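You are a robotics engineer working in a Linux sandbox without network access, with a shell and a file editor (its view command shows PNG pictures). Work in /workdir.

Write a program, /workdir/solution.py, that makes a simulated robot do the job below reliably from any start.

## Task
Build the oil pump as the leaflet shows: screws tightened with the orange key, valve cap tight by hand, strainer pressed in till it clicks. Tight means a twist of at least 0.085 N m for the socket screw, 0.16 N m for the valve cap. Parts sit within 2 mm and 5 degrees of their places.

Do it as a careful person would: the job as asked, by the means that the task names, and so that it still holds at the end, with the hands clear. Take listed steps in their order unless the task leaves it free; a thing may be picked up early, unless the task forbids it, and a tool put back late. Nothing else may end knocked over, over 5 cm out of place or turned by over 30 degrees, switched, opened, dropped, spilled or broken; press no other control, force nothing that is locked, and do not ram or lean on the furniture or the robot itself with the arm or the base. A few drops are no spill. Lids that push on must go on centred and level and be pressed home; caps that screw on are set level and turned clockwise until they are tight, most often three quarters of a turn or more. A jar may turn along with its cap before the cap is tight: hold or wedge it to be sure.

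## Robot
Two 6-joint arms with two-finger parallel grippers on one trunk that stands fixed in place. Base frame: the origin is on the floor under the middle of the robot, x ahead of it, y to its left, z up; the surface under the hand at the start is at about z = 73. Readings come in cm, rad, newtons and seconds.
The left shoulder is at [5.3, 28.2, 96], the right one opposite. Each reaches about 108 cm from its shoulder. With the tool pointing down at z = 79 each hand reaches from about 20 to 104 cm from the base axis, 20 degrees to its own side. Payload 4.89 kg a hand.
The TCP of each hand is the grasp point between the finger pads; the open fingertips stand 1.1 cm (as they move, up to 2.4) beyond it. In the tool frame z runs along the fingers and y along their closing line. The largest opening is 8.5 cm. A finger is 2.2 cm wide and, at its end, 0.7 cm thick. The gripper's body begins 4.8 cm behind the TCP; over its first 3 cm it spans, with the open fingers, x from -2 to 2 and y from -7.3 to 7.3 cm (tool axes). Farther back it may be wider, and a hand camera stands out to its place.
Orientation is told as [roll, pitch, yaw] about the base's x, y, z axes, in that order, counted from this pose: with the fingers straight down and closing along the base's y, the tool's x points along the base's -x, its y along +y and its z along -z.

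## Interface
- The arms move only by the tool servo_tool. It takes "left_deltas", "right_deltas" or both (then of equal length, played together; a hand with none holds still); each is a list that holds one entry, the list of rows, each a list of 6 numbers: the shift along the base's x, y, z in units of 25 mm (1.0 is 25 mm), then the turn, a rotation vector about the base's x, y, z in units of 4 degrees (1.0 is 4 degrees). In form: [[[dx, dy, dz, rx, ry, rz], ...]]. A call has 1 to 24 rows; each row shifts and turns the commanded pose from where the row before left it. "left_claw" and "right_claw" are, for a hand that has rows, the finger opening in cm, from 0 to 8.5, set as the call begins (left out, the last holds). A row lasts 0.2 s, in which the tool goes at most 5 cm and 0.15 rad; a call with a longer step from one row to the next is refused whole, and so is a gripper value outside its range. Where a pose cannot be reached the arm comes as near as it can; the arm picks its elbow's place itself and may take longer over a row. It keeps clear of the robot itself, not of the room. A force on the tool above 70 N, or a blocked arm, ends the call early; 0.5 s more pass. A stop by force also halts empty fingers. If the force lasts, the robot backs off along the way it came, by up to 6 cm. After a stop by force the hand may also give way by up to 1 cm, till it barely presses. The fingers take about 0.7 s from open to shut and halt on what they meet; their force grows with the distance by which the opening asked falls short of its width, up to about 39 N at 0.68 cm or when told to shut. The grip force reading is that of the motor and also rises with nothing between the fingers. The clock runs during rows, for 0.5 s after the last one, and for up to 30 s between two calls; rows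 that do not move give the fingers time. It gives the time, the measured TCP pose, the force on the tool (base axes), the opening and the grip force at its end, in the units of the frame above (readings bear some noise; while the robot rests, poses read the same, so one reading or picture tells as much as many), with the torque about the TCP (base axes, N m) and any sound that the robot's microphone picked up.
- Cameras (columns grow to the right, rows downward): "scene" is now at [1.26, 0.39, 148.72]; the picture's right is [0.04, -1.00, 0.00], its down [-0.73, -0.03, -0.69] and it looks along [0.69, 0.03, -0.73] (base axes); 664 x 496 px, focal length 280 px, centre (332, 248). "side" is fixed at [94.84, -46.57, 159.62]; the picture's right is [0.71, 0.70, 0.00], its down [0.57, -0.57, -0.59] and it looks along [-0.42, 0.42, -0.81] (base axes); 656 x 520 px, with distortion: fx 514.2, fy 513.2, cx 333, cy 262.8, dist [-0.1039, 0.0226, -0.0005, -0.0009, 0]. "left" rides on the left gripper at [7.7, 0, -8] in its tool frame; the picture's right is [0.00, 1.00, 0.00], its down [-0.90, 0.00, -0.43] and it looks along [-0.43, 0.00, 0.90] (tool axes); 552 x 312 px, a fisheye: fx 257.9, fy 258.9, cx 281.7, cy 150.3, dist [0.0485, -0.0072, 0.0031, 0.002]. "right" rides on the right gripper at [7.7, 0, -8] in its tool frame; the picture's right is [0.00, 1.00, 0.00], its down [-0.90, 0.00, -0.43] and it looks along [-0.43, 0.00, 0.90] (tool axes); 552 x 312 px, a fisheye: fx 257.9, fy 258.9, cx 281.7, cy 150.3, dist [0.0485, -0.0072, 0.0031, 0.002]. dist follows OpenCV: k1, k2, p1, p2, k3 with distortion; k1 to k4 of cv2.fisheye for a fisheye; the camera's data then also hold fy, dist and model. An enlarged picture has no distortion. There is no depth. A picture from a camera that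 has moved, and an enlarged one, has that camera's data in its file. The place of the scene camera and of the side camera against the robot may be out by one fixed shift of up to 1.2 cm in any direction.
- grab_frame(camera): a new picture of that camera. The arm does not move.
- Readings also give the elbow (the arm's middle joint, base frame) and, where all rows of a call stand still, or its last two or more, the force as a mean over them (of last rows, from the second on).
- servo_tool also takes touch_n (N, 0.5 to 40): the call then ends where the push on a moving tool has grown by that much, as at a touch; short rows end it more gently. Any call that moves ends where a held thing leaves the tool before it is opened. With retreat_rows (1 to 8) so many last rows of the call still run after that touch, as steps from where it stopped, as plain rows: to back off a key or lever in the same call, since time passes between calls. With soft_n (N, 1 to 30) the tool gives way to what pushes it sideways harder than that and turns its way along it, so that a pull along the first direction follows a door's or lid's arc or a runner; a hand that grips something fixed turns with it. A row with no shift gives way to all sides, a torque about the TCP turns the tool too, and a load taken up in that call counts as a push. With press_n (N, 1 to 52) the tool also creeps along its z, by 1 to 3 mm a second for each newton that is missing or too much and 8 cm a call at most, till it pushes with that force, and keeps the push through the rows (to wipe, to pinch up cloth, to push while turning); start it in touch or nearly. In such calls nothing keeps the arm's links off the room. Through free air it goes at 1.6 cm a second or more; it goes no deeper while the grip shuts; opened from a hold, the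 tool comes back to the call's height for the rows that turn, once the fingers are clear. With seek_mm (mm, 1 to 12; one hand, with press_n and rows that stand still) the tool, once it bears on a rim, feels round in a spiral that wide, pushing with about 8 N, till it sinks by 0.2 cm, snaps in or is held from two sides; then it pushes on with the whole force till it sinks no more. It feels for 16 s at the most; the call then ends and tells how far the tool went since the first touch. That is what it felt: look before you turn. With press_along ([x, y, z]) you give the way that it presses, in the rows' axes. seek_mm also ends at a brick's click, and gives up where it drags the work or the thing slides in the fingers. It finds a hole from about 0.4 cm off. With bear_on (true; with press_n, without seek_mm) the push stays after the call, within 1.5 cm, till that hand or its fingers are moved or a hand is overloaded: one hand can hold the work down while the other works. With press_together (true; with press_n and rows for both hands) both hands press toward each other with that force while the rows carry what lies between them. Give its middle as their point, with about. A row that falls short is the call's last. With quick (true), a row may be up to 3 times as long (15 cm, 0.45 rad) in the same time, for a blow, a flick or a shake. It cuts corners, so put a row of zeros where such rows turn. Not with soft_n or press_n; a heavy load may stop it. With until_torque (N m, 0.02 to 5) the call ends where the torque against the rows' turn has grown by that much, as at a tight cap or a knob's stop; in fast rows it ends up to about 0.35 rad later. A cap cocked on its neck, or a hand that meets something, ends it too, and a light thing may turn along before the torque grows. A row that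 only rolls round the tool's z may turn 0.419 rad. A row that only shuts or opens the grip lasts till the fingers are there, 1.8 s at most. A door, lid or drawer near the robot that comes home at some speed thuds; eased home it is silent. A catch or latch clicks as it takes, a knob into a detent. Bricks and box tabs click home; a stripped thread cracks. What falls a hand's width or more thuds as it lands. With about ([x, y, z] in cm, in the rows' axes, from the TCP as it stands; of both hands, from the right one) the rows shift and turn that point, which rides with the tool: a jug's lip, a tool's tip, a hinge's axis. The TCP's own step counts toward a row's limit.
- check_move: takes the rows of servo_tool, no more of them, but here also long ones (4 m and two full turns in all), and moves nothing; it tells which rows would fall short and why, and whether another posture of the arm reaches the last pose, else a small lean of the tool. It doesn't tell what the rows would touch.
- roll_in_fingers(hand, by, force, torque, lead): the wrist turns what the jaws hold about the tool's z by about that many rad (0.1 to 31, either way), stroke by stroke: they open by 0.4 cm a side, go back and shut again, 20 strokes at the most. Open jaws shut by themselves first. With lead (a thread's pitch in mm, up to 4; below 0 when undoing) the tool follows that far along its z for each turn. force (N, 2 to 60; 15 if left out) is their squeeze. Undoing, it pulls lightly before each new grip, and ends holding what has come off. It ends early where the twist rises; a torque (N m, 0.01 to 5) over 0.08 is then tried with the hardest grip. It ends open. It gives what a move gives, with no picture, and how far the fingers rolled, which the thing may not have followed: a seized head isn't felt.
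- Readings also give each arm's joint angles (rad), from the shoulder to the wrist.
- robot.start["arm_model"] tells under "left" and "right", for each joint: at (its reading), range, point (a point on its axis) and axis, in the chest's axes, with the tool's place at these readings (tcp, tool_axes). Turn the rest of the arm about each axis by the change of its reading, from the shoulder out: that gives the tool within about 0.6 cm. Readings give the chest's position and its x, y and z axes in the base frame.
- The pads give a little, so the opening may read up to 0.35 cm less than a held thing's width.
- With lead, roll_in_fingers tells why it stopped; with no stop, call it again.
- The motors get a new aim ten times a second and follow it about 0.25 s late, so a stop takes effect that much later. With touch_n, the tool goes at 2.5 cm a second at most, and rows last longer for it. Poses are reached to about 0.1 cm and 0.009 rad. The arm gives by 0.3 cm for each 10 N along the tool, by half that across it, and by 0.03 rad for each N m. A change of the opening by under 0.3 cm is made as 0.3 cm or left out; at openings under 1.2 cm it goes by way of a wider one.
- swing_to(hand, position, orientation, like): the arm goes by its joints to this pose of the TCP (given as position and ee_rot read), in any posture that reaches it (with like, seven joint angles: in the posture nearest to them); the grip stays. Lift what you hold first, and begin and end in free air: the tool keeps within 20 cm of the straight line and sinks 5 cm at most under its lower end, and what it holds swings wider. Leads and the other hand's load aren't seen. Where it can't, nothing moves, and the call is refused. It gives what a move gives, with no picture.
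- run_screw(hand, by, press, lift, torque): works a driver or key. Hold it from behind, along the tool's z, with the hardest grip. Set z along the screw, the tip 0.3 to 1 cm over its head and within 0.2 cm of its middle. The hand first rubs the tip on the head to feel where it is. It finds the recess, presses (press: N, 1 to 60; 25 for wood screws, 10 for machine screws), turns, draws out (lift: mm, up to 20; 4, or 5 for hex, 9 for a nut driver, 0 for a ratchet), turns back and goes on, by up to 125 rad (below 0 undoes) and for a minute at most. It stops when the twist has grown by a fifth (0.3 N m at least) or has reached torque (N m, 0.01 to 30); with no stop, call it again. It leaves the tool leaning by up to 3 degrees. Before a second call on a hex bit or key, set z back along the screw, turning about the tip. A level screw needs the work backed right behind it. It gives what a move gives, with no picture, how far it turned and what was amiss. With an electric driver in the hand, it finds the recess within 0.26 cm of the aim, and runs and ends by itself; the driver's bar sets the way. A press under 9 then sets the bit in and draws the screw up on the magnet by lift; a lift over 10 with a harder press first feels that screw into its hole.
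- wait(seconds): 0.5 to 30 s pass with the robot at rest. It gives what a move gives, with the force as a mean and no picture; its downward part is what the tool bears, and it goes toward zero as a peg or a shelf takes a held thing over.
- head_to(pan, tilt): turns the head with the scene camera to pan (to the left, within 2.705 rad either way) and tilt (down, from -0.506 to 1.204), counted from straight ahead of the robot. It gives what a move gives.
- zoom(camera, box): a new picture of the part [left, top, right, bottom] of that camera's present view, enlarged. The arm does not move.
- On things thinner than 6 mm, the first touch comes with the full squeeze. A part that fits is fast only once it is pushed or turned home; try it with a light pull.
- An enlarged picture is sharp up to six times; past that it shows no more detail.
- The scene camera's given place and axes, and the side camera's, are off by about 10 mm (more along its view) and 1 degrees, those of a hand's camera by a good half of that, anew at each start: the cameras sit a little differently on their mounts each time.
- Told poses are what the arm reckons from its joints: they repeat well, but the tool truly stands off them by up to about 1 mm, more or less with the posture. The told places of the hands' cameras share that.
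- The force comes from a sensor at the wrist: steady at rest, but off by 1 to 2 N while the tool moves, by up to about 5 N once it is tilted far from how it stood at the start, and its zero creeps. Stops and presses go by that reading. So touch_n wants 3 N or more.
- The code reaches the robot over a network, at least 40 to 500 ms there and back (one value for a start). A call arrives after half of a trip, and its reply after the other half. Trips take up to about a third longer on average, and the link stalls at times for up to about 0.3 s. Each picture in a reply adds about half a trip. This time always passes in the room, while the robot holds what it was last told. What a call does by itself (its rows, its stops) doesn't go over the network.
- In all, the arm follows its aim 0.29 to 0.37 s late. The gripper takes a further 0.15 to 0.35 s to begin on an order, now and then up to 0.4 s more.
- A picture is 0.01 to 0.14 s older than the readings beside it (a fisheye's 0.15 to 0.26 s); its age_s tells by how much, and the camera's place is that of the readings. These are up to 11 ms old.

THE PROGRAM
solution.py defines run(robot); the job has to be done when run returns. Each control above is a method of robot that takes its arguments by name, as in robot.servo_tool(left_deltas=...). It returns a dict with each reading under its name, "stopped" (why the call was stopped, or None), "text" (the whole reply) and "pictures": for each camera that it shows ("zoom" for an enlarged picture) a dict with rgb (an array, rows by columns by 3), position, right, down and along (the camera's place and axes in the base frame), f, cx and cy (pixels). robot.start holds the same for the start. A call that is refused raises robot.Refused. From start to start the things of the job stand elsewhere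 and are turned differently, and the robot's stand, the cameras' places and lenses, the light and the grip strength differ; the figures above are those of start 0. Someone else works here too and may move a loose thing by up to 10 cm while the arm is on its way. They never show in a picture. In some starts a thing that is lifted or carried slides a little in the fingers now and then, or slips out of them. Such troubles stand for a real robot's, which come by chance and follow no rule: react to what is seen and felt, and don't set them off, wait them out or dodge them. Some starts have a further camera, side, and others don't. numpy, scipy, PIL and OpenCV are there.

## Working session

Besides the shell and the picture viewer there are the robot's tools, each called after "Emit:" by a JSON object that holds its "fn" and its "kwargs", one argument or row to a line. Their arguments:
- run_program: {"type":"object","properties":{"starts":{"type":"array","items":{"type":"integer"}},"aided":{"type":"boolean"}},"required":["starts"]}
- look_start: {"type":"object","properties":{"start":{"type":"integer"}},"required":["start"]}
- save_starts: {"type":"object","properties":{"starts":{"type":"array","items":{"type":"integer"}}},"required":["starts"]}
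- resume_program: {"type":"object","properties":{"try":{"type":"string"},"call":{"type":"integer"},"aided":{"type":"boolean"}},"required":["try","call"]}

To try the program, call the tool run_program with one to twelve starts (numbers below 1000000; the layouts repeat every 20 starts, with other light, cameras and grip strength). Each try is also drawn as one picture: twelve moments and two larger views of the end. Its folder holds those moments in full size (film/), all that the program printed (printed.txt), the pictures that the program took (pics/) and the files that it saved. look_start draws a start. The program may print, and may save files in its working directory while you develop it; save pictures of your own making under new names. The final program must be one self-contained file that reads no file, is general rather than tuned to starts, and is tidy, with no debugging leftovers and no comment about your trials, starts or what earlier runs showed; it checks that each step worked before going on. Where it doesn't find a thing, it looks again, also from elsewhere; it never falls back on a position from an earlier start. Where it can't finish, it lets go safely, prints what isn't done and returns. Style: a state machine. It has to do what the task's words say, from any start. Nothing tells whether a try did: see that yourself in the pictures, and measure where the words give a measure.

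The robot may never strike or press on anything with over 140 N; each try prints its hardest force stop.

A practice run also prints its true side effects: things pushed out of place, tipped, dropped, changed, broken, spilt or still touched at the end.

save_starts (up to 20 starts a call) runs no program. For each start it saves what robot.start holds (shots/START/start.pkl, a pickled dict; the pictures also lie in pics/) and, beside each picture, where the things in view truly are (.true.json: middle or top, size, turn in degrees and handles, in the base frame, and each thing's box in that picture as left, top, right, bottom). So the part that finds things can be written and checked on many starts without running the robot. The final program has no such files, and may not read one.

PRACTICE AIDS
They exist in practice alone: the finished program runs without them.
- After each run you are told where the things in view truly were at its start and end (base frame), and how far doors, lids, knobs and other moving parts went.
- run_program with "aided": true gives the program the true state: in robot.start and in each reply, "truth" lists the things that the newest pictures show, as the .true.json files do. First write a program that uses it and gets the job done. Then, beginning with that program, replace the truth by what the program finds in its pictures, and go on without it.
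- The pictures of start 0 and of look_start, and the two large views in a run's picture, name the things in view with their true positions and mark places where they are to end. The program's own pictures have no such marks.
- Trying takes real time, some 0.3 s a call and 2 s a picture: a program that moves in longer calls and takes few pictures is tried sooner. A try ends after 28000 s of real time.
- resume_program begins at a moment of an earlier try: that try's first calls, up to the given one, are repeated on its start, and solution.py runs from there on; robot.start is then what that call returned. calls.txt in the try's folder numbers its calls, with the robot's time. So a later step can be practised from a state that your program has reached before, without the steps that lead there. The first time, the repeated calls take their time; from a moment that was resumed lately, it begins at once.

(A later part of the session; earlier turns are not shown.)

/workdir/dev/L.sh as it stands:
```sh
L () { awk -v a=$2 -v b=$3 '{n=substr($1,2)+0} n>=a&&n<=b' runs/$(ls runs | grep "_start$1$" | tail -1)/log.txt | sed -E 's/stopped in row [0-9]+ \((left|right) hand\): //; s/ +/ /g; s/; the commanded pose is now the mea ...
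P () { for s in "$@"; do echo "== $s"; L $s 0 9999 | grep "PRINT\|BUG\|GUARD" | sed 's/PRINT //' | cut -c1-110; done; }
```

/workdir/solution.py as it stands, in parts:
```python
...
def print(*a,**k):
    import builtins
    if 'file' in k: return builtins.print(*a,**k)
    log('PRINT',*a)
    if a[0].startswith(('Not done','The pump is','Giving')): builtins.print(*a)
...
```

Emit:
{"fn": "run_program", "kwargs": {
  "starts": [200,201,202,206,207,209,212,213,216,217]
}}

```text
start 200: the program ran to its end; ended at 2370 s after 837 calls; force stops 0; side effects: none; picture: runs/021_start200/film.png
truly, at the start (base frame, cm): oil pump middle [67.0, -1.5, 76.0], turned -90.0 degrees; long-shafted pump gear middle [62.6, 21.2, 77.1], turned 131.0 degrees; short-shafted pump gear middle [68.4, 40.9, 74.6], turned -164.0 degrees; locating pin middle [57.8, -22.1, 74.2], turned 164.0 degrees; locating pin middle [84.5, -20.7, 74.2], turned -145.0 degrees; pump cover middle [76.4, -18.0, 75.3], turned -143.0 degrees; relief plunger middle [82.0, 23.8, 76.1], turned 108.0 degrees; relief spring middle [80.1, 14.5, 75.5], turned 42.0 degrees; socket screw middle [57.4, -28.3, 73.4], turned -118.0 degrees; socket screw middle [67.5, -34.0, 74.3], turned 39.0 degrees; socket screw middle [60.1, -38.4, 74.3], turned 126.0 degrees; valve cap middle [79.2, 18.9, 75.2], turned -146.0 degrees; oil strainer middle [77.1, 35.1, 75.9], turned 12.0 degrees; t-handled hex key middle [75.0, -34.0, 79.0], turned -90.0 degrees; pump cover parts board middle [71.0, -27.0, 75.4], turned -90.0 degrees; pump gear parts board middle [71.0, 23.7, 74.0], turned -94.0 degrees
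truly, at the end (base frame, cm): oil pump middle [67.0, -1.5, 76.0], turned -90.0 degrees; long-shafted pump gear middle [67.0, 0.0, 78.2], turned 117.0 degrees; short-shafted pump gear middle [67.0, -3.0, 77.1], turned -61.0 degrees; locating pin middle [68.9, -5.1, 77.8], turned -116.0 degrees; locating pin middle [69.0, 2.1, 77.8], turned -67.0 degrees; pump cover middle [67.1, -1.5, 78.2], turned -91.0 degrees; relief plunger middle [67.1, 4.9, 78.0], turned 89.0 degrees; relief spring middle [67.1, 4.9, 78.8], turned 34.0 degrees; socket screw middle [65.1, -5.3, 78.0], turned 43.0 degrees; socket screw middle [65.2, 2.3, 78.0], turned -71.0 degrees; socket screw middle [69.2, -1.5, 78.0], turned -89.0 degrees; valve cap middle [67.1, 4.9, 79.5], turned -100.0 degrees; oil strainer middle [67.0, -8.1, 79.4], turned -31.0 degrees; t-handled hex key middle [75.0, -34.0, 79.0], turned -90.0 degrees; pump gear parts board middle [71.0, 23.7, 74.0], turned -94.0 degrees; pump cover parts board middle [71.0, -27.0, 75.4], turned -90.0 degrees
The pump is built.

start 201: the program ran to its end; ended at 2611 s after 981 calls; force stops 0; side effects: none; picture: runs/021_start201/film.png
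truly, at the start (base frame, cm): oil pump middle [69.6, -1.9, 76.0], turned -2.0 degrees; long-shafted pump gear middle [57.9, 14.4, 76.2], turned 67.0 degrees; short-shafted pump gear middle [85.9, 17.3, 74.8], turned 74.0 degrees; locating pin middle [71.7, -13.6, 75.1], turned -56.0 degrees; locating pin middle [77.7, -26.8, 75.1], turned -28.0 degrees; pump cover middle [81.2, -13.5, 74.8], turned -176.0 degrees; relief plunger middle [77.8, 14.2, 75.2], turned -13.0 degrees; relief spring middle [79.6, 34.0, 75.5], turned -101.0 degrees; socket screw middle [67.3, -21.7, 74.3], turned -173.0 degrees; socket screw middle [56.0, -27.4, 73.4], turned 116.0 degrees; socket screw middle [61.5, -32.6, 74.3], turned -23.0 degrees; valve cap middle [86.0, 28.4, 74.5], turned 87.0 degrees; oil strainer middle [76.6, 42.5, 75.0], turned 4.0 degrees; t-handled hex key middle [75.0, -29.0, 79.0], turned -90.0 degrees; pump gear parts board middle [71.0, 29.0, 74.0], turned -90.0 degrees; yellow test lead middle [70.3, -43.0, 73.3]
truly, at the end (base frame, cm): oil pump middle [69.6, -1.9, 76.0], turned -3.0 degrees; long-shafted pump gear middle [68.1, -1.8, 78.2], turned 60.0 degrees; short-shafted pump gear middle [71.1, -1.9, 77.1], turned -157.0 degrees; locating pin middle [66.1, 0.2, 77.8], turned -60.0 degrees; locating pin middle [73.3, -0.1, 77.8], turned 102.0 degrees; pump cover middle [69.6, -1.8, 78.2], turned -3.0 degrees; relief plunger middle [63.2, -1.6, 78.0], turned -28.0 degrees; relief spring middle [63.1, -1.6, 78.8], turned -128.0 degrees; socket screw middle [73.3, -3.9, 78.0], turned -100.0 degrees; socket screw middle [65.7, -3.6, 78.0], turned 101.0 degrees; socket screw middle [69.7, 0.3, 78.0], turned 5.0 degrees; valve cap middle [63.2,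 -1.6, 79.5], turned -70.0 degrees; oil strainer middle [76.2, -2.2, 79.4], turned -31.0 degrees; t-handled hex key middle [75.1, -29.0, 79.0], turned -90.0 degrees; pump gear parts board middle [71.0, 29.0, 74.0], turned -90.0 degrees; yellow test lead middle [70.3, -43.0, 73.3]
The pump is built.

start 202: the program ran to its end; ended at 1725 s after 660 calls; force stops 0; side effects: none; picture: runs/021_start202/film.png
truly, at the start (base frame, cm): oil pump middle [62.8, 4.4, 76.0], turned 23.0 degrees; long-shafted pump gear middle [63.2, 43.4, 76.2], turned 108.0 degrees; short-shafted pump gear middle [59.1, 31.1, 76.0], turned -78.0 degrees; locating pin middle [82.1, -9.6, 75.1], turned 84.0 degrees; locating pin middle [59.8, -19.4, 75.1], turned 145.0 degrees; pump cover middle [72.8, -11.1, 74.8], turned 35.0 degrees; relief plunger middle [76.0, 29.5, 76.1], turned 28.0 degrees; relief spring middle [79.6, 29.9, 75.5], turned 165.0 degrees; socket screw middle [69.1, -22.7, 74.3], turned -102.0 degrees; socket screw middle [62.9, -29.7, 74.3], turned 31.0 degrees; socket screw middle [58.8, -34.3, 73.8], turned 127.0 degrees; valve cap middle [78.7, 35.0, 75.2], turned 154.0 degrees; oil strainer middle [70.7, 40.5, 75.9], turned 16.0 degrees; t-handled hex key middle [75.2, -29.2, 79.0], turned -89.0 degrees; pump gear parts board middle [70.5, 30.0, 74.0], turned -87.0 degrees; pump cover parts board middle [71.0, -22.3, 75.4], turned -89.0 degrees
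truly, at the end (base frame, cm): oil pump middle [62.8, 4.4, 76.0], turned 23.0 degrees; long-shafted pump gear middle [61.4, 3.8, 78.2], turned 64.0 degrees; short-shafted pump gear middle [64.1, 5.0, 77.1], turned -71.0 degrees; locating pin middle [58.7, 4.7, 77.8], turned 103.0 degrees; locating pin middle [65.3, 7.5, 77.8], turned 163.0 degrees; pump cover middle [62.7, 4.4, 78.2], turned 23.0 degrees; relief plunger middle [56.9, 1.9, 78.0], turned 5.0 degrees; relief spring middle [56.9, 1.8, 78.8], turned 140.0 degrees; socket screw middle [61.9, 6.4, 78.0], turned -66.0 degrees; socket screw middle [60.0, 1.1, 78.0], turned 55.0 degrees; socket screw middle [67.0, 4.1, 78.0], turned -12.0 degrees; valve cap middle [56.9, 1.9, 79.5], turned 137.0 degrees; oil strainer middle [68.8, 6.9, 79.4], turned -13.0 degrees; t-handled hex key middle [75.3, -29.2, 79.0], turned -89.0 degrees; pump gear parts board middle [70.5, 30.0, 74.0], turned -87.0 degrees; yellow test lead middle [70.3, -43.0, 73.3]
The pump is built.

start 206: the program ran to its end; ended at 2126 s after 863 calls; force stops 0; side effects: none; picture: runs/021_start206/film.png
truly, at the start (base frame, cm): oil pump middle [57.9, 5.1, 76.0], turned 95.0 degrees; long-shafted pump gear middle [64.4, 40.1, 77.1], turned -169.0 degrees; short-shafted pump gear middle [64.5, 23.6, 76.0], turned 59.0 degrees; locating pin middle [52.6, -24.5, 74.2], turned 114.0 degrees; locating pin middle [79.1, -15.7, 74.2], turned 94.0 degrees; pump cover middle [68.5, -12.6, 75.2], turned -15.0 degrees; relief plunger middle [74.3, 14.8, 75.2], turned -4.0 degrees; relief spring middle [65.3, 30.1, 75.5], turned -69.0 degrees; socket screw middle [60.8, -19.5, 74.3], turned -46.0 degrees; socket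 screw middle [54.1, -28.9, 74.2], turned 145.0 degrees; socket screw middle [62.8, -31.2, 74.3], turned -85.0 degrees; valve cap middle [79.3, 20.0, 74.3], turned -10.0 degrees; oil strainer middle [79.1, 34.0, 74.6], turned 17.0 degrees; t-handled hex key middle [70.0, -29.0, 79.0], turned -90.0 degrees; pump gear parts board middle [65.1, 29.8, 74.0], turned -91.0 degrees; pump cover parts board middle [66.0, -22.0, 75.4], turned -90.0 degrees
truly, at the end (base frame, cm): oil pump middle [57.8, 5.1, 76.0], turned 94.0 degrees; long-shafted pump gear middle [57.9, 3.6, 78.2], turned 157.0 degrees; short-shafted pump gear middle [57.7, 6.6, 77.1], turned -23.0 degrees; locating pin middle [55.6, 8.5, 77.8], turned -155.0 degrees; locating pin middle [56.2, 1.3, 77.8], turned 121.0 degrees; pump cover middle [57.8, 5.1, 78.2], turned 94.0 degrees; relief plunger middle [58.3, -1.3, 78.0], turned -22.0 degrees; relief spring middle [58.3, -1.4, 78.8], turned -97.0 degrees; socket screw middle [59.4, 9.0, 78.0], turned -11.0 degrees; socket screw middle [60.0, 1.4, 78.0], turned -166.0 degrees; socket screw middle [55.6, 4.9, 78.0], turned -83.0 degrees; valve cap middle [58.3, -1.3, 79.5], turned -67.0 degrees; oil strainer middle [57.3, 11.6, 79.4], turned -161.0 degrees; t-handled hex key middle [70.2, -29.0, 79.0], turned -90.0 degrees; pump gear parts board middle [65.1, 29.8, 74.0], turned -92.0 degrees; yellow test lead middle [65.3, -43.0, 73.3]
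The pump is built.

start 207: the program ran to its end; ended at 1816 s after 754 calls; force stops 0; side effects: none; picture: runs/021_start207/film.png
truly, at the start (base frame, cm): oil pump middle [59.7, -7.3, 76.0], turned 59.0 degrees; long-shafted pump gear middle [50.0, 19.9, 77.1], turned -63.0 degrees; short-shafted pump gear middle [57.3, 33.7, 75.1], turned 174.0 degrees; locating pin middle [59.2, -22.6, 75.1], turned -150.0 degrees; locating pin middle [61.6, -28.9, 75.1], turned -179.0 degrees; pump cover middle [70.6, -28.8, 74.9], turned -164.0 degrees; relief plunger middle [68.7, 30.5, 76.1], turned -27.0 degrees; relief spring middle [62.7, 29.3, 75.5], turned -56.0 degrees; socket screw middle [59.2, -30.5, 74.3], turned 140.0 degrees; socket screw middle [59.2, -38.7, 74.3], turned 161.0 degrees; socket screw middle [62.2, -39.8, 74.3], turned 59.0 degrees; valve cap middle [72.3, 10.0, 75.2], turned -19.0 degrees; oil strainer middle [75.5, 21.6, 74.6], turned 123.0 degrees; t-handled hex key middle [65.7, -39.4, 79.0], turned -86.0 degrees; pump cover parts board middle [61.3, -32.6, 75.4], turned -86.0 degrees; pump gear parts board middle [61.5, 18.2, 74.0], turned -91.0 degrees
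truly, at the end (base frame, cm): oil pump middle [59.6, -7.3, 76.0], turned 59.0 degrees; long-shafted pump gear middle [58.9, -8.6, 78.2], turned -91.0 degrees; short-shafted pump gear middle [60.4, -6.0, 77.1], turned 48.0 degrees; locating pin middle [59.9, -3.3, 77.8], turned -95.0 degrees; locating pin middle [56.1, -9.4, 77.8], turned -110.0 degrees; pump cover middle [59.7, -7.3, 78.2], turned 58.0 degrees; relief plunger middle [56.3, -12.8, 78.0], turned -65.0 degrees; relief spring middle [56.3, -12.8, 78.8], turned -97.0 degrees; socket screw middle [59.3, -11.6, 78.0], turned -114.0 degrees; socket screw middle [63.2, -5.1, 78.0], turned -54.0 degrees; socket screw middle [57.8, -6.2, 78.0], turned 7.0 degrees; valve cap middle [56.3, -12.8, 79.5], turned 0.0 degrees; oil strainer middle [63.1, -1.7, 79.4], turned -10.0 degrees; t-handled hex key middle [65.6, -39.3, 79.0], turned -86.0 degrees; pump cover parts board middle [61.2, -32.6, 75.4], turned -86.0 degrees; pump gear parts board middle [61.5, 18.2, 74.0], turned -91.0 degrees
The pump is built.

start 209: the program ran to its end; ended at 1938 s after 838 calls; force stops 0; side effects: none; picture: runs/021_start209/film.png
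truly, at the start (base frame, cm): oil pump middle [54.3, 1.1, 76.0], turned -166.0 degrees; long-shafted pump gear middle [71.7, 35.0, 77.1], turned 69.0 degrees; short-shafted pump gear middle [71.3, 21.2, 76.0], turned 45.0 degrees; locating pin middle [61.9, -34.3, 75.1], turned -103.0 degrees; locating pin middle [60.7, -26.6, 75.1], turned 6.0 degrees; pump cover middle [66.4, -19.9, 75.2], turned 8.0 degrees; relief plunger middle [54.6, 37.4, 76.1], turned -101.0 degrees; relief spring middle [67.7, 16.5, 75.5], turned -74.0 degrees; socket screw middle [48.5, -19.0, 73.9], turned -174.0 degrees; socket screw middle [47.2, -25.3, 73.4], turned -128.0 degrees; socket screw middle [53.2, -36.7, 73.4], turned -80.0 degrees; valve cap middle [70.0, 27.2, 75.2], turned 81.0 degrees; oil strainer middle [62.7, 39.2, 75.9], turned 79.0 degrees; t-handled hex key middle [65.0, -29.0, 79.0], turned -90.0 degrees; pump cover parts board middle [61.0, -22.0, 75.4], turned -90.0 degrees; yellow test lead middle [60.3, -43.0, 73.3]
truly, at the end (base frame, cm): oil pump middle [54.3, 1.1, 76.0], turned -166.0 degrees; long-shafted pump gear middle [55.8, 1.5, 78.2], turned 32.0 degrees; short-shafted pump gear middle [52.8, 0.8, 77.1], turned -62.0 degrees; locating pin middle [51.3, -1.6, 77.8], turned -90.0 degrees; locating pin middle [58.3, 0.2, 77.8], turned 20.0 degrees; pump cover middle [54.3, 1.2, 78.2], turned -166.0 degrees; relief plunger middle [60.5, 2.7, 78.0], turned -134.0 degrees; relief spring middle [60.5, 2.7, 78.8], turned -91.0 degrees; socket screw middle [57.5, 3.9, 78.0], turned 20.0 degrees; socket screw middle [54.8, -1.0, 78.0], turned -93.0 degrees; socket screw middle [50.2, 2.1, 78.0], turned -88.0 degrees; valve cap middle [60.5, 2.7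, 79.5], turned 59.0 degrees; oil strainer middle [47.9, -0.4, 79.4], turned 34.0 degrees; t-handled hex key middle [65.0, -28.9, 79.0], turned -82.0 degrees; pump gear parts board middle [61.1, 27.8, 74.0], turned -98.0 degrees; yellow test lead middle [60.3, -43.0, 73.3]
The pump is built.

start 212: the program ran to its end; ended at 2170 s after 872 calls; force stops 0; side effects: none; picture: runs/021_start212/film.png
truly, at the start (base frame, cm): oil pump middle [63.9, 10.5, 76.0], turned -90.0 degrees; long-shafted pump gear middle [60.2, 24.9, 77.1], turned 123.0 degrees; short-shafted pump gear middle [78.4, 34.4, 76.0], turned 151.0 degrees; locating pin middle [69.3, -2.0, 74.2], turned -82.0 degrees; locating pin middle [69.8, -15.7, 75.1], turned 17.0 degrees; pump cover middle [79.1, -7.5, 75.0], turned 123.0 degrees; relief plunger middle [67.5, 37.6, 76.1], turned -77.0 degrees; relief spring middle [76.8, 19.6, 73.5], turned -176.0 degrees; socket screw middle [57.6, -15.5, 73.4], turned 139.0 degrees; socket screw middle [66.4, -25.5, 74.3], turned -84.0 degrees; socket screw middle [69.9, -26.8, 74.3], turned 151.0 degrees; valve cap middle [84.3, 38.7, 74.8], turned -86.0 degrees; oil strainer middle [69.2, 45.0, 75.9], turned -171.0 degrees; t-handled hex key middle [75.0, -24.0, 79.0], turned -90.0 degrees; yellow test lead middle [70.3, -38.0, 73.3]; pump cover parts board middle [71.0, -17.0, 75.4], turned -90.0 degrees
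truly, at the end (base frame, cm): oil pump middle [63.9, 10.5, 76.0], turned -90.0 degrees; long-shafted pump gear middle [63.9, 12.0, 78.2], turned 111.0 degrees; short-shafted pump gear middle [63.9, 9.0, 77.1], turned 49.0 degrees; locating pin middle [65.8, 6.9, 77.8], turned -13.0 degrees; locating pin middle [65.8, 14.1, 77.8], turned 45.0 degrees; pump cover middle [63.9, 10.5, 78.2], turned -90.0 degrees; relief plunger middle [63.9, 16.9, 78.0], turned -94.0 degrees; relief spring middle [63.9, 16.8, 78.8], turned 97.0 degrees; socket screw middle [62.0, 6.7, 78.0], turned -21.0 degrees; socket screw middle [66.1, 10.5, 78.0], turned 19.0 degrees; socket screw middle [62.0, 14.3, 78.0], turned -54.0 degrees; valve cap middle [63.9, 16.9, 79.5], turned -60.0 degrees; oil strainer middle [63.9, 3.9, 79.4], turned 147.0 degrees; t-handled hex key middle [75.0, -23.6, 79.0], turned -90.0 degrees; yellow test lead middle [70.3, -38.0, 73.3]; blue test lead middle [70.3, -44.0, 73.3]
The pump is built.

start 213: the program ran to its end; ended at 2124 s after 786 calls; force stops 0; side effects: none; picture: runs/021_start213/film.png
truly, at the start (base frame, cm): oil pump middle [51.9, -5.7, 76.0], turned 25.0 degrees; long-shafted pump gear middle [64.9, 38.8, 74.5], turned -133.0 degrees; short-shafted pump gear middle [77.9, 17.9, 74.6], turned 141.0 degrees; locating pin middle [69.5, -46.3, 74.2], turned -31.0 degrees; locating pin middle [51.5, -43.2, 75.1], turned -103.0 degrees; pump cover middle [52.1, -21.7, 75.1], turned 49.0 degrees; relief plunger middle [58.0, 10.8, 76.1], turned 150.0 degrees; relief spring middle [61.6, 7.8, 75.5], turned 50.0 degrees; socket screw middle [51.2, -33.7, 74.3], turned -25.0 degrees; socket screw middle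 [50.5, -37.4, 74.3], turned -65.0 degrees; socket screw middle [57.2, -41.3, 74.3], turned 83.0 degrees; valve cap middle [66.7, 9.5, 75.2], turned 47.0 degrees; oil strainer middle [65.7, 19.7, 75.9], turned 143.0 degrees; t-handled hex key middle [65.0, -39.0, 79.0], turned -90.0 degrees; pump cover parts board middle [61.0, -32.0, 75.4], turned -90.0 degrees; yellow test lead middle [60.3, -53.0, 73.3]
truly, at the end (base frame, cm): oil pump middle [51.9, -5.7, 76.0], turned 25.0 degrees; long-shafted pump gear middle [50.5, -6.3, 78.2], turned -135.0 degrees; short-shafted pump gear middle [53.3, -5.1, 77.1], turned -125.0 degrees; locating pin middle [54.4, -2.5, 77.8], turned -155.0 degrees; locating pin middle [47.8, -5.5, 77.8], turned -52.0 degrees; pump cover middle [51.9, -5.7, 78.2], turned 25.0 degrees; relief plunger middle [46.1, -8.3, 78.0], turned 128.0 degrees; relief spring middle [46.1, -8.3, 78.8], turned 29.0 degrees; socket screw middle [51.0, -3.7, 78.0], turned -74.0 degrees; socket screw middle [49.2, -9.0, 78.0], turned -118.0 degrees; socket screw middle [56.2, -5.8, 78.0], turned -68.0 degrees; valve cap middle [46.1, -8.3, 79.5], turned 24.0 degrees; oil strainer middle [57.9, -2.9, 79.4], turned 117.0 degrees; t-handled hex key middle [65.1, -39.0, 79.0], turned -90.0 degrees; pump cover parts board middle [61.0, -32.0, 75.4], turned -90.0 degrees; pump gear parts board middle [61.6, 19.8, 74.0], turned -94.0 degrees
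The pump is built.

start 216: the program ran to its end; ended at 2269 s after 747 calls; force stops 0; side effects: none; picture: runs/021_start216/film.png
truly, at the start (base frame, cm): oil pump middle [61.5, 13.5, 76.0], turned 177.0 degrees; long-shafted pump gear middle [41.8, 52.7, 74.4], turned 116.0 degrees; short-shafted pump gear middle [47.8, 26.0, 75.1], turned 30.0 degrees; locating pin middle [49.1, 2.7, 74.2], turned -34.0 degrees; locating pin middle [57.0, -14.0, 75.1], turned 78.0 degrees; pump cover middle [61.7, -5.6, 75.1], turned -90.0 degrees; relief plunger middle [65.0, 31.4, 76.1], turned 62.0 degrees; relief spring middle [62.1, 24.6, 74.6], turned -65.0 degrees; socket screw middle [48.2, -16.4, 73.4], turned 41.0 degrees; socket screw middle [56.8, -19.0, 74.3], turned 96.0 degrees; socket screw middle [59.1, -22.4, 74.3], turned 48.0 degrees; valve cap middle [65.8, 43.2, 75.2], turned 104.0 degrees; oil strainer middle [73.1, 51.0, 75.9], turned -153.0 degrees; t-handled hex key middle [65.0, -19.0, 79.0], turned -90.0 degrees; pump gear parts board middle [60.6, 40.2, 74.0], turned -94.0 degrees; pump cover parts board middle [61.0, -12.0, 75.4], turned -90.0 degrees
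truly, at the end (base frame, cm): oil pump middle [61.5, 13.5, 76.0], turned 177.0 degrees; long-shafted pump gear middle [63.0, 13.4, 78.2], turned 37.0 degrees; short-shafted pump gear middle [60.0, 13.6, 77.1], turned 12.0 degrees; locating pin middle [57.8, 11.8, 77.8], turned -7.0 degrees; locating pin middle [65.0, 11.4, 77.8], turned 64.0 degrees; pump cover middle [61.5, 13.5, 78.2], turned 177.0 degrees; relief plunger middle [67.9, 13.1, 78.0], turned 49.0 degrees; relief spring middle [67.9, 13.2, 78.8], turned -78.0 degrees; socket screw middle [65.4, 15.2, 78.0], turned -71.0 degrees; socket screw middle [61.4, 11.3, 78.0], turned -36.0 degrees; socket screw middle [57.8, 15.6, 78.0], turned -36.0 degrees; valve cap middle [67.9, 13.1, 79.5], turned 82.0 degrees; oil strainer middle [54.9, 13.9, 79.4], turned 172.0 degrees; t-handled hex key middle [65.1, -18.9, 79.0], turned -90.0 degrees; yellow test lead middle [60.3, -33.0, 73.3]; blue test lead middle [60.3, -39.0, 73.3]
The pump is built.

start 217: the program ran to its end; ended at 2555 s after 907 calls; force stops 0; side effects: none; picture: runs/021_start217/film.png
truly, at the start (base frame, cm): oil pump middle [57.0, 8.5, 76.0], turned -90.0 degrees; long-shafted pump gear middle [54.3, 18.8, 75.0], turned -171.0 degrees; short-shafted pump gear middle [76.4, 30.3, 74.7], turned 87.0 degrees; locating pin middle [70.6, -3.3, 73.4], turned 7.0 degrees; locating pin middle [51.9, -15.7, 75.1], turned 149.0 degrees; pump cover middle [71.4, -19.8, 74.5], turned -109.0 degrees; relief plunger middle [66.4, 24.9, 76.1], turned -88.0 degrees; relief spring middle [64.5, 19.9, 74.6], turned 37.0 degrees; socket screw middle [60.5, -18.3, 74.3], turned -157.0 degrees; socket screw middle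 [49.8, -20.2, 74.3], turned -93.0 degrees; socket screw middle [49.8, -26.3, 74.3], turned 180.0 degrees; valve cap middle [65.9, 31.9, 75.2], turned 62.0 degrees; oil strainer middle [76.0, 41.8, 74.4], turned 61.0 degrees; t-handled hex key middle [65.0, -24.0, 79.0], turned -90.0 degrees; pump gear parts board middle [61.5, 35.4, 74.0], turned -93.0 degrees; pump cover parts board middle [61.0, -17.0, 75.4], turned -90.0 degrees
truly, at the end (base frame, cm): oil pump middle [57.0, 8.5, 76.0], turned -90.0 degrees; long-shafted pump gear middle [57.0, 10.0, 78.2], turned 163.0 degrees; short-shafted pump gear middle [57.0, 7.0, 77.1], turned -2.0 degrees; locating pin middle [58.9, 4.9, 77.8], turned 171.0 degrees; locating pin middle [58.9, 12.1, 77.8], turned -142.0 degrees; pump cover middle [57.0, 8.5, 78.2], turned -90.0 degrees; relief plunger middle [57.0, 14.9, 78.0], turned -92.0 degrees; relief spring middle [56.9, 14.9, 78.8], turned 30.0 degrees; socket screw middle [55.1, 12.3, 78.0], turned -82.0 degrees; socket screw middle [55.1, 4.7, 78.0], turned 9.0 degrees; socket screw middle [59.2, 8.5, 78.0], turned 1.0 degrees; valve cap middle [57.0, 14.9, 79.5], turned 97.0 degrees; oil strainer middle [57.0, 1.9, 79.4], turned -111.0 degrees; t-handled hex key middle [64.9, -24.2, 79.0], turned -90.0 degrees; yellow test lead middle [60.3, -38.0, 73.3]; blue test lead middle [60.3, -44.0, 73.3]
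The pump is built.
```

```bash
cd /workdir; md5sum solution.py; . dev/L.sh; P 200 201 202 206 207 209 212 213 216 217; for s in 200 201 202 206 207 209 212 213 216 217; do f=runs/021_start$s/log.txt; echo "$s screw-twist $(grep -c '< run_s.*twist\|< run_s.*torque' $f) cap-twist $(grep -c '< roll_.*twist' $f) snap $(grep -c 'heard.*snap\|heard.*click' $f) thud $(grep -c 'thud' $f) crack $(grep -c crack $f) spots $(grep -c '  spot ' $f) $(tail -1 $f | cut -c1-80)"; done
```

```text
0eb26d49d365d21b61ff6e48b4ce3660  solution.py
== 200
[225 469] cover: the load has slipped from the right hand
[501 1294] screw 2 tight: the screw did not turn on: too slow
[837 2370] The pump is built.
== 201
[324 675] screw 1: the load has slipped from the left hand
[375 789] screw 2: the load has slipped from the left hand
[421 885] screw 3: the load has slipped from the left hand
[981 2611] The pump is built.
== 202
[475 1100] screw 2 tight: the screw did not turn on: the bit has found no recess
[660 1725] The pump is built.
== 206
[94 167] long gear: the left arm was stopped: the held thing left the tool
[246 420] cover: the right arm was stopped: the held thing left the tool
[305 514] screw 1: the fingers shut to 0.00 cm instead of 0.58 cm
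[574 1373] screw 3 tight: the screw did not turn on: the bit has found no recess
[772 1973] strainer: the left arm was stopped: the held thing left the tool
[801 2017] strainer: the left arm was stopped: the held thing left the tool
[863 2126] The pump is built.
== 207
[348 603] screw 3: the right arm was stopped: the held thing left the tool
[459 972] screw 1 tight: the screw did not turn on: the bit has found no recess
[754 1816] The pump is built.
== 209
[118 192] short gear: the part is no longer where it was
[255 404] cover: the load has slipped from the right hand
[320 514] screw 1: the left arm was stopped: the held thing left the tool
[442 758] screw 3: the load has slipped from the right hand
[711 1630] key back in its post: the right arm was stopped: the held thing left the tool
[838 1938] The pump is built.
== 212
[118 204] short gear: the load has slipped from the left hand
[688 1752] plunger: the load has slipped from the left hand
[747 1851] spring: the left arm was stopped: the held thing left the tool
[872 2170] The pump is built.
== 213
[535 1285] screw 2 tight: the screw did not turn on: too slow
[786 2124] The pump is built.
== 216
[535 1483] screw 2 tight: the screw did not turn on: the bit has found no recess
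[553 1576] screw 2 tight: the screw did not turn on: the bit has found no recess
[580 1710] screw 3 tight: the screw did not turn on: the bit has found no recess
[747 2269] The pump is built.
== 217
[424 907] screw 3: the left arm was stopped: the held thing left the tool
[524 1163] screw 1 tight: the screw did not turn on: the bit has found no recess
[559 1373] screw 1 tight: the screw did not turn on: too slow
[586 1491] screw 2 tight: the screw did not turn on: the bit has found no recess
[653 1787] screw 3 tight: the screw did not turn on: the bit has found no recess
[743 2093] screw 3 tight: the screw did not turn on: the bit has found no recess
[907 2555] The pump is built.
200 screw-twist 3 cap-twist 1 snap 1 thud 0 crack 0 spots 16 [837 2370] peak MB 268 cpu 219.81 wall 3433.32
201 screw-twist 3 cap-twist 1 snap 1 thud 0 crack 0 spots 12 [981 2611] peak MB 268 cpu 226.31 wall 3605.45
202 screw-twist 3 cap-twist 1 snap 1 thud 0 crack 0 spots 9 [660 1725] peak MB 267 cpu 124.62 wall 2668.29
206 screw-twist 3 cap-twist 1 snap 1 thud 1 crack 0 spots 14 [863 2126] peak MB 268 cpu 164.15 wall 3188.58
207 screw-twist 3 cap-twist 1 snap 1 thud 0 crack 0 spots 11 [754 1816] peak MB 268 cpu 164.16 wall 2941.47
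209 screw-twist 3 cap-twist 1 snap 1 thud 1 crack 0 spots 14 [838 1938] peak MB 284 cpu 218.61 wall 3091.99
212 screw-twist 3 cap-twist 1 snap 1 thud 0 crack 0 spots 17 [872 2170] peak MB 270 cpu 217.84 wall 3235.05
213 screw-twist 3 cap-twist 1 snap 1 thud 0 crack 0 spots 9 [786 2124] peak MB 267 cpu 176.69 wall 3041.82
216 screw-twist 3 cap-twist 1 snap 1 thud 0 crack 0 spots 9 [747 2269] peak MB 268 cpu 153.05 wall 3289.54
217 screw-twist 3 cap-twist 1 snap 1 thud 0 crack 0 spots 11 [907 2555] peak MB 268 cpu 216.47 wall 3751.02
```

```bash
cd /workdir; cat mk.sh; ./mk.sh; md5sum solution.py; wc solution.py; cp solution.py dev/solution_v22.py; rm -rf src_v22; cp -r src src_v22; awk 'length>120' solution.py | wc -l; grep -n "print(\|open(\|imwrite\|pickle\|truth" solution.py | head -30; python -m pyflakes solution.py 2>&1 | head; df -h /workdir | tail -1
```

```text
#!/bin/bash
cd /workdir; cat src/*.py > solution.py; for f in "$@"; do cat dev/$f.py >> solution.py; done; python3 -m py_compile solution.py; rm -rf runs/*/pics
2eba9aa96c6354efe063a1937ea9c9e8  solution.py
  2554  15337 127225 solution.py
0
2310:        print(f'{self.step.title if self.step else "looking round"}: {trouble}')
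2321:        print(f'Giving up: {reason}')
2549:        print('Not done: ' + ', '.join(step.title for step in self.undone) if self.undone else 'The pump is built.')
python3.13: No module named pyflakes
/dev/vda        252G  6.0G   76G   8% /
```

```bash
cd /workdir; grep -n -i "trial\|earlier\|debug\|todo\|fixme\|start [0-9]\|runs\b\|tried\|experiment\|observed\|practice" solution.py | head -30; sed -n 1,60p solution.py; python - <<'E'
import ast,re
s=open('solution.py').read()
t=ast.parse(s)
names=[n.name for n in ast.walk(t) if isinstance(n,(ast.FunctionDef,ast.ClassDef))]
for n in t.body:
    if isinstance(n,ast.Assign):
        for x in n.targets:
            for y in ast.walk(x):
                if isinstance(y,ast.Name): names.append(y.id)
    if isinstance(n,(ast.Import,ast.ImportFrom)):
        for a in n.names: names.append(a.asname or a.name)
for n in names:
    if len(re.findall(r'\b'+re.escape(n)+r'\b',s))<2: print('unused',n)
E
```

```text
1538:def ranked_grips(bench, arm, name, kind, style, clutter, tried):
1564:        repeats = sum(abs(T[:3, 1] @ other[:3, 1]) > 0.99 and T[:3, 2] @ other[:3, 2] > 0.99 for other in tried)
2281:        self.todo, self.undone = collections.deque(STEPS), []
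2287:        self.tried, self.misses = [], 0
2322:        self.undone += [step for step in self.todo if step not in self.undone]
2323:        self.todo.clear()
2326:            self.todo.append(STOW_KEY)
2332:        self.todo.popleft()
2333:        self.tried.clear()
2367:        if not self.todo:
2369:        self.step = self.todo[0]
2397:                for grip in ranked_grips(bench, arm, name, step.kind, style, clutter, self.tried)[:120]:
2407:        self.tried.append(grip.T)
2412:        afresh = self.step.way is Way.MESH and len(self.tried) % 3 == 0
2443:            self.todo.appendleft(STOW_KEY)
2527:            self.todo.extendleft([setting_in, STOW_KEY])
"""Builds the oil pump of the leaflet with two arms and their hand cameras.

Lengths are in cm, angles in rad, forces in N. A pose is a 4 x 4 matrix in the
base frame. Each part's own z axis points the way that is up in the finished
pump, and its origin lies in the middle of its lower end.
"""
import collections
import contextlib
import copy
import enum
import functools
import itertools

import cv2
import numpy as np
from numpy.lib.stride_tricks import sliding_window_view
from scipy import ndimage
from scipy.spatial.transform import Rotation

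X, Y, Z = np.eye(3)


class Setback(Exception):
    """Something did not work out; the message says how."""


class NotFound(Setback):
    """A part is nowhere on the table."""


class NoWay(Setback):
    """An arm cannot get to where it should."""


class NoTurn(Setback):
    """The key does not turn a screw."""


class BaseMoved(Setback):
    """The pump, or the key's post, has to be found anew."""


# ------------------------------------------------------------------ geometry

def unit(v):
    v = np.asarray(v, float)
    return v / np.maximum(np.linalg.norm(v, axis=-1, keepdims=True), 1e-12)


def rot(vector):
    return Rotation.from_rotvec(vector).as_matrix()


def rotvec(matrix):
    return Rotation.from_matrix(matrix).as_rotvec()


def pose(axes=None, origin=(0, 0, 0)):
    T = np.eye(4)
    if axes is not None:
unused begin_step
unused pick
unused find_base
unused check
unused recover
unused park
```

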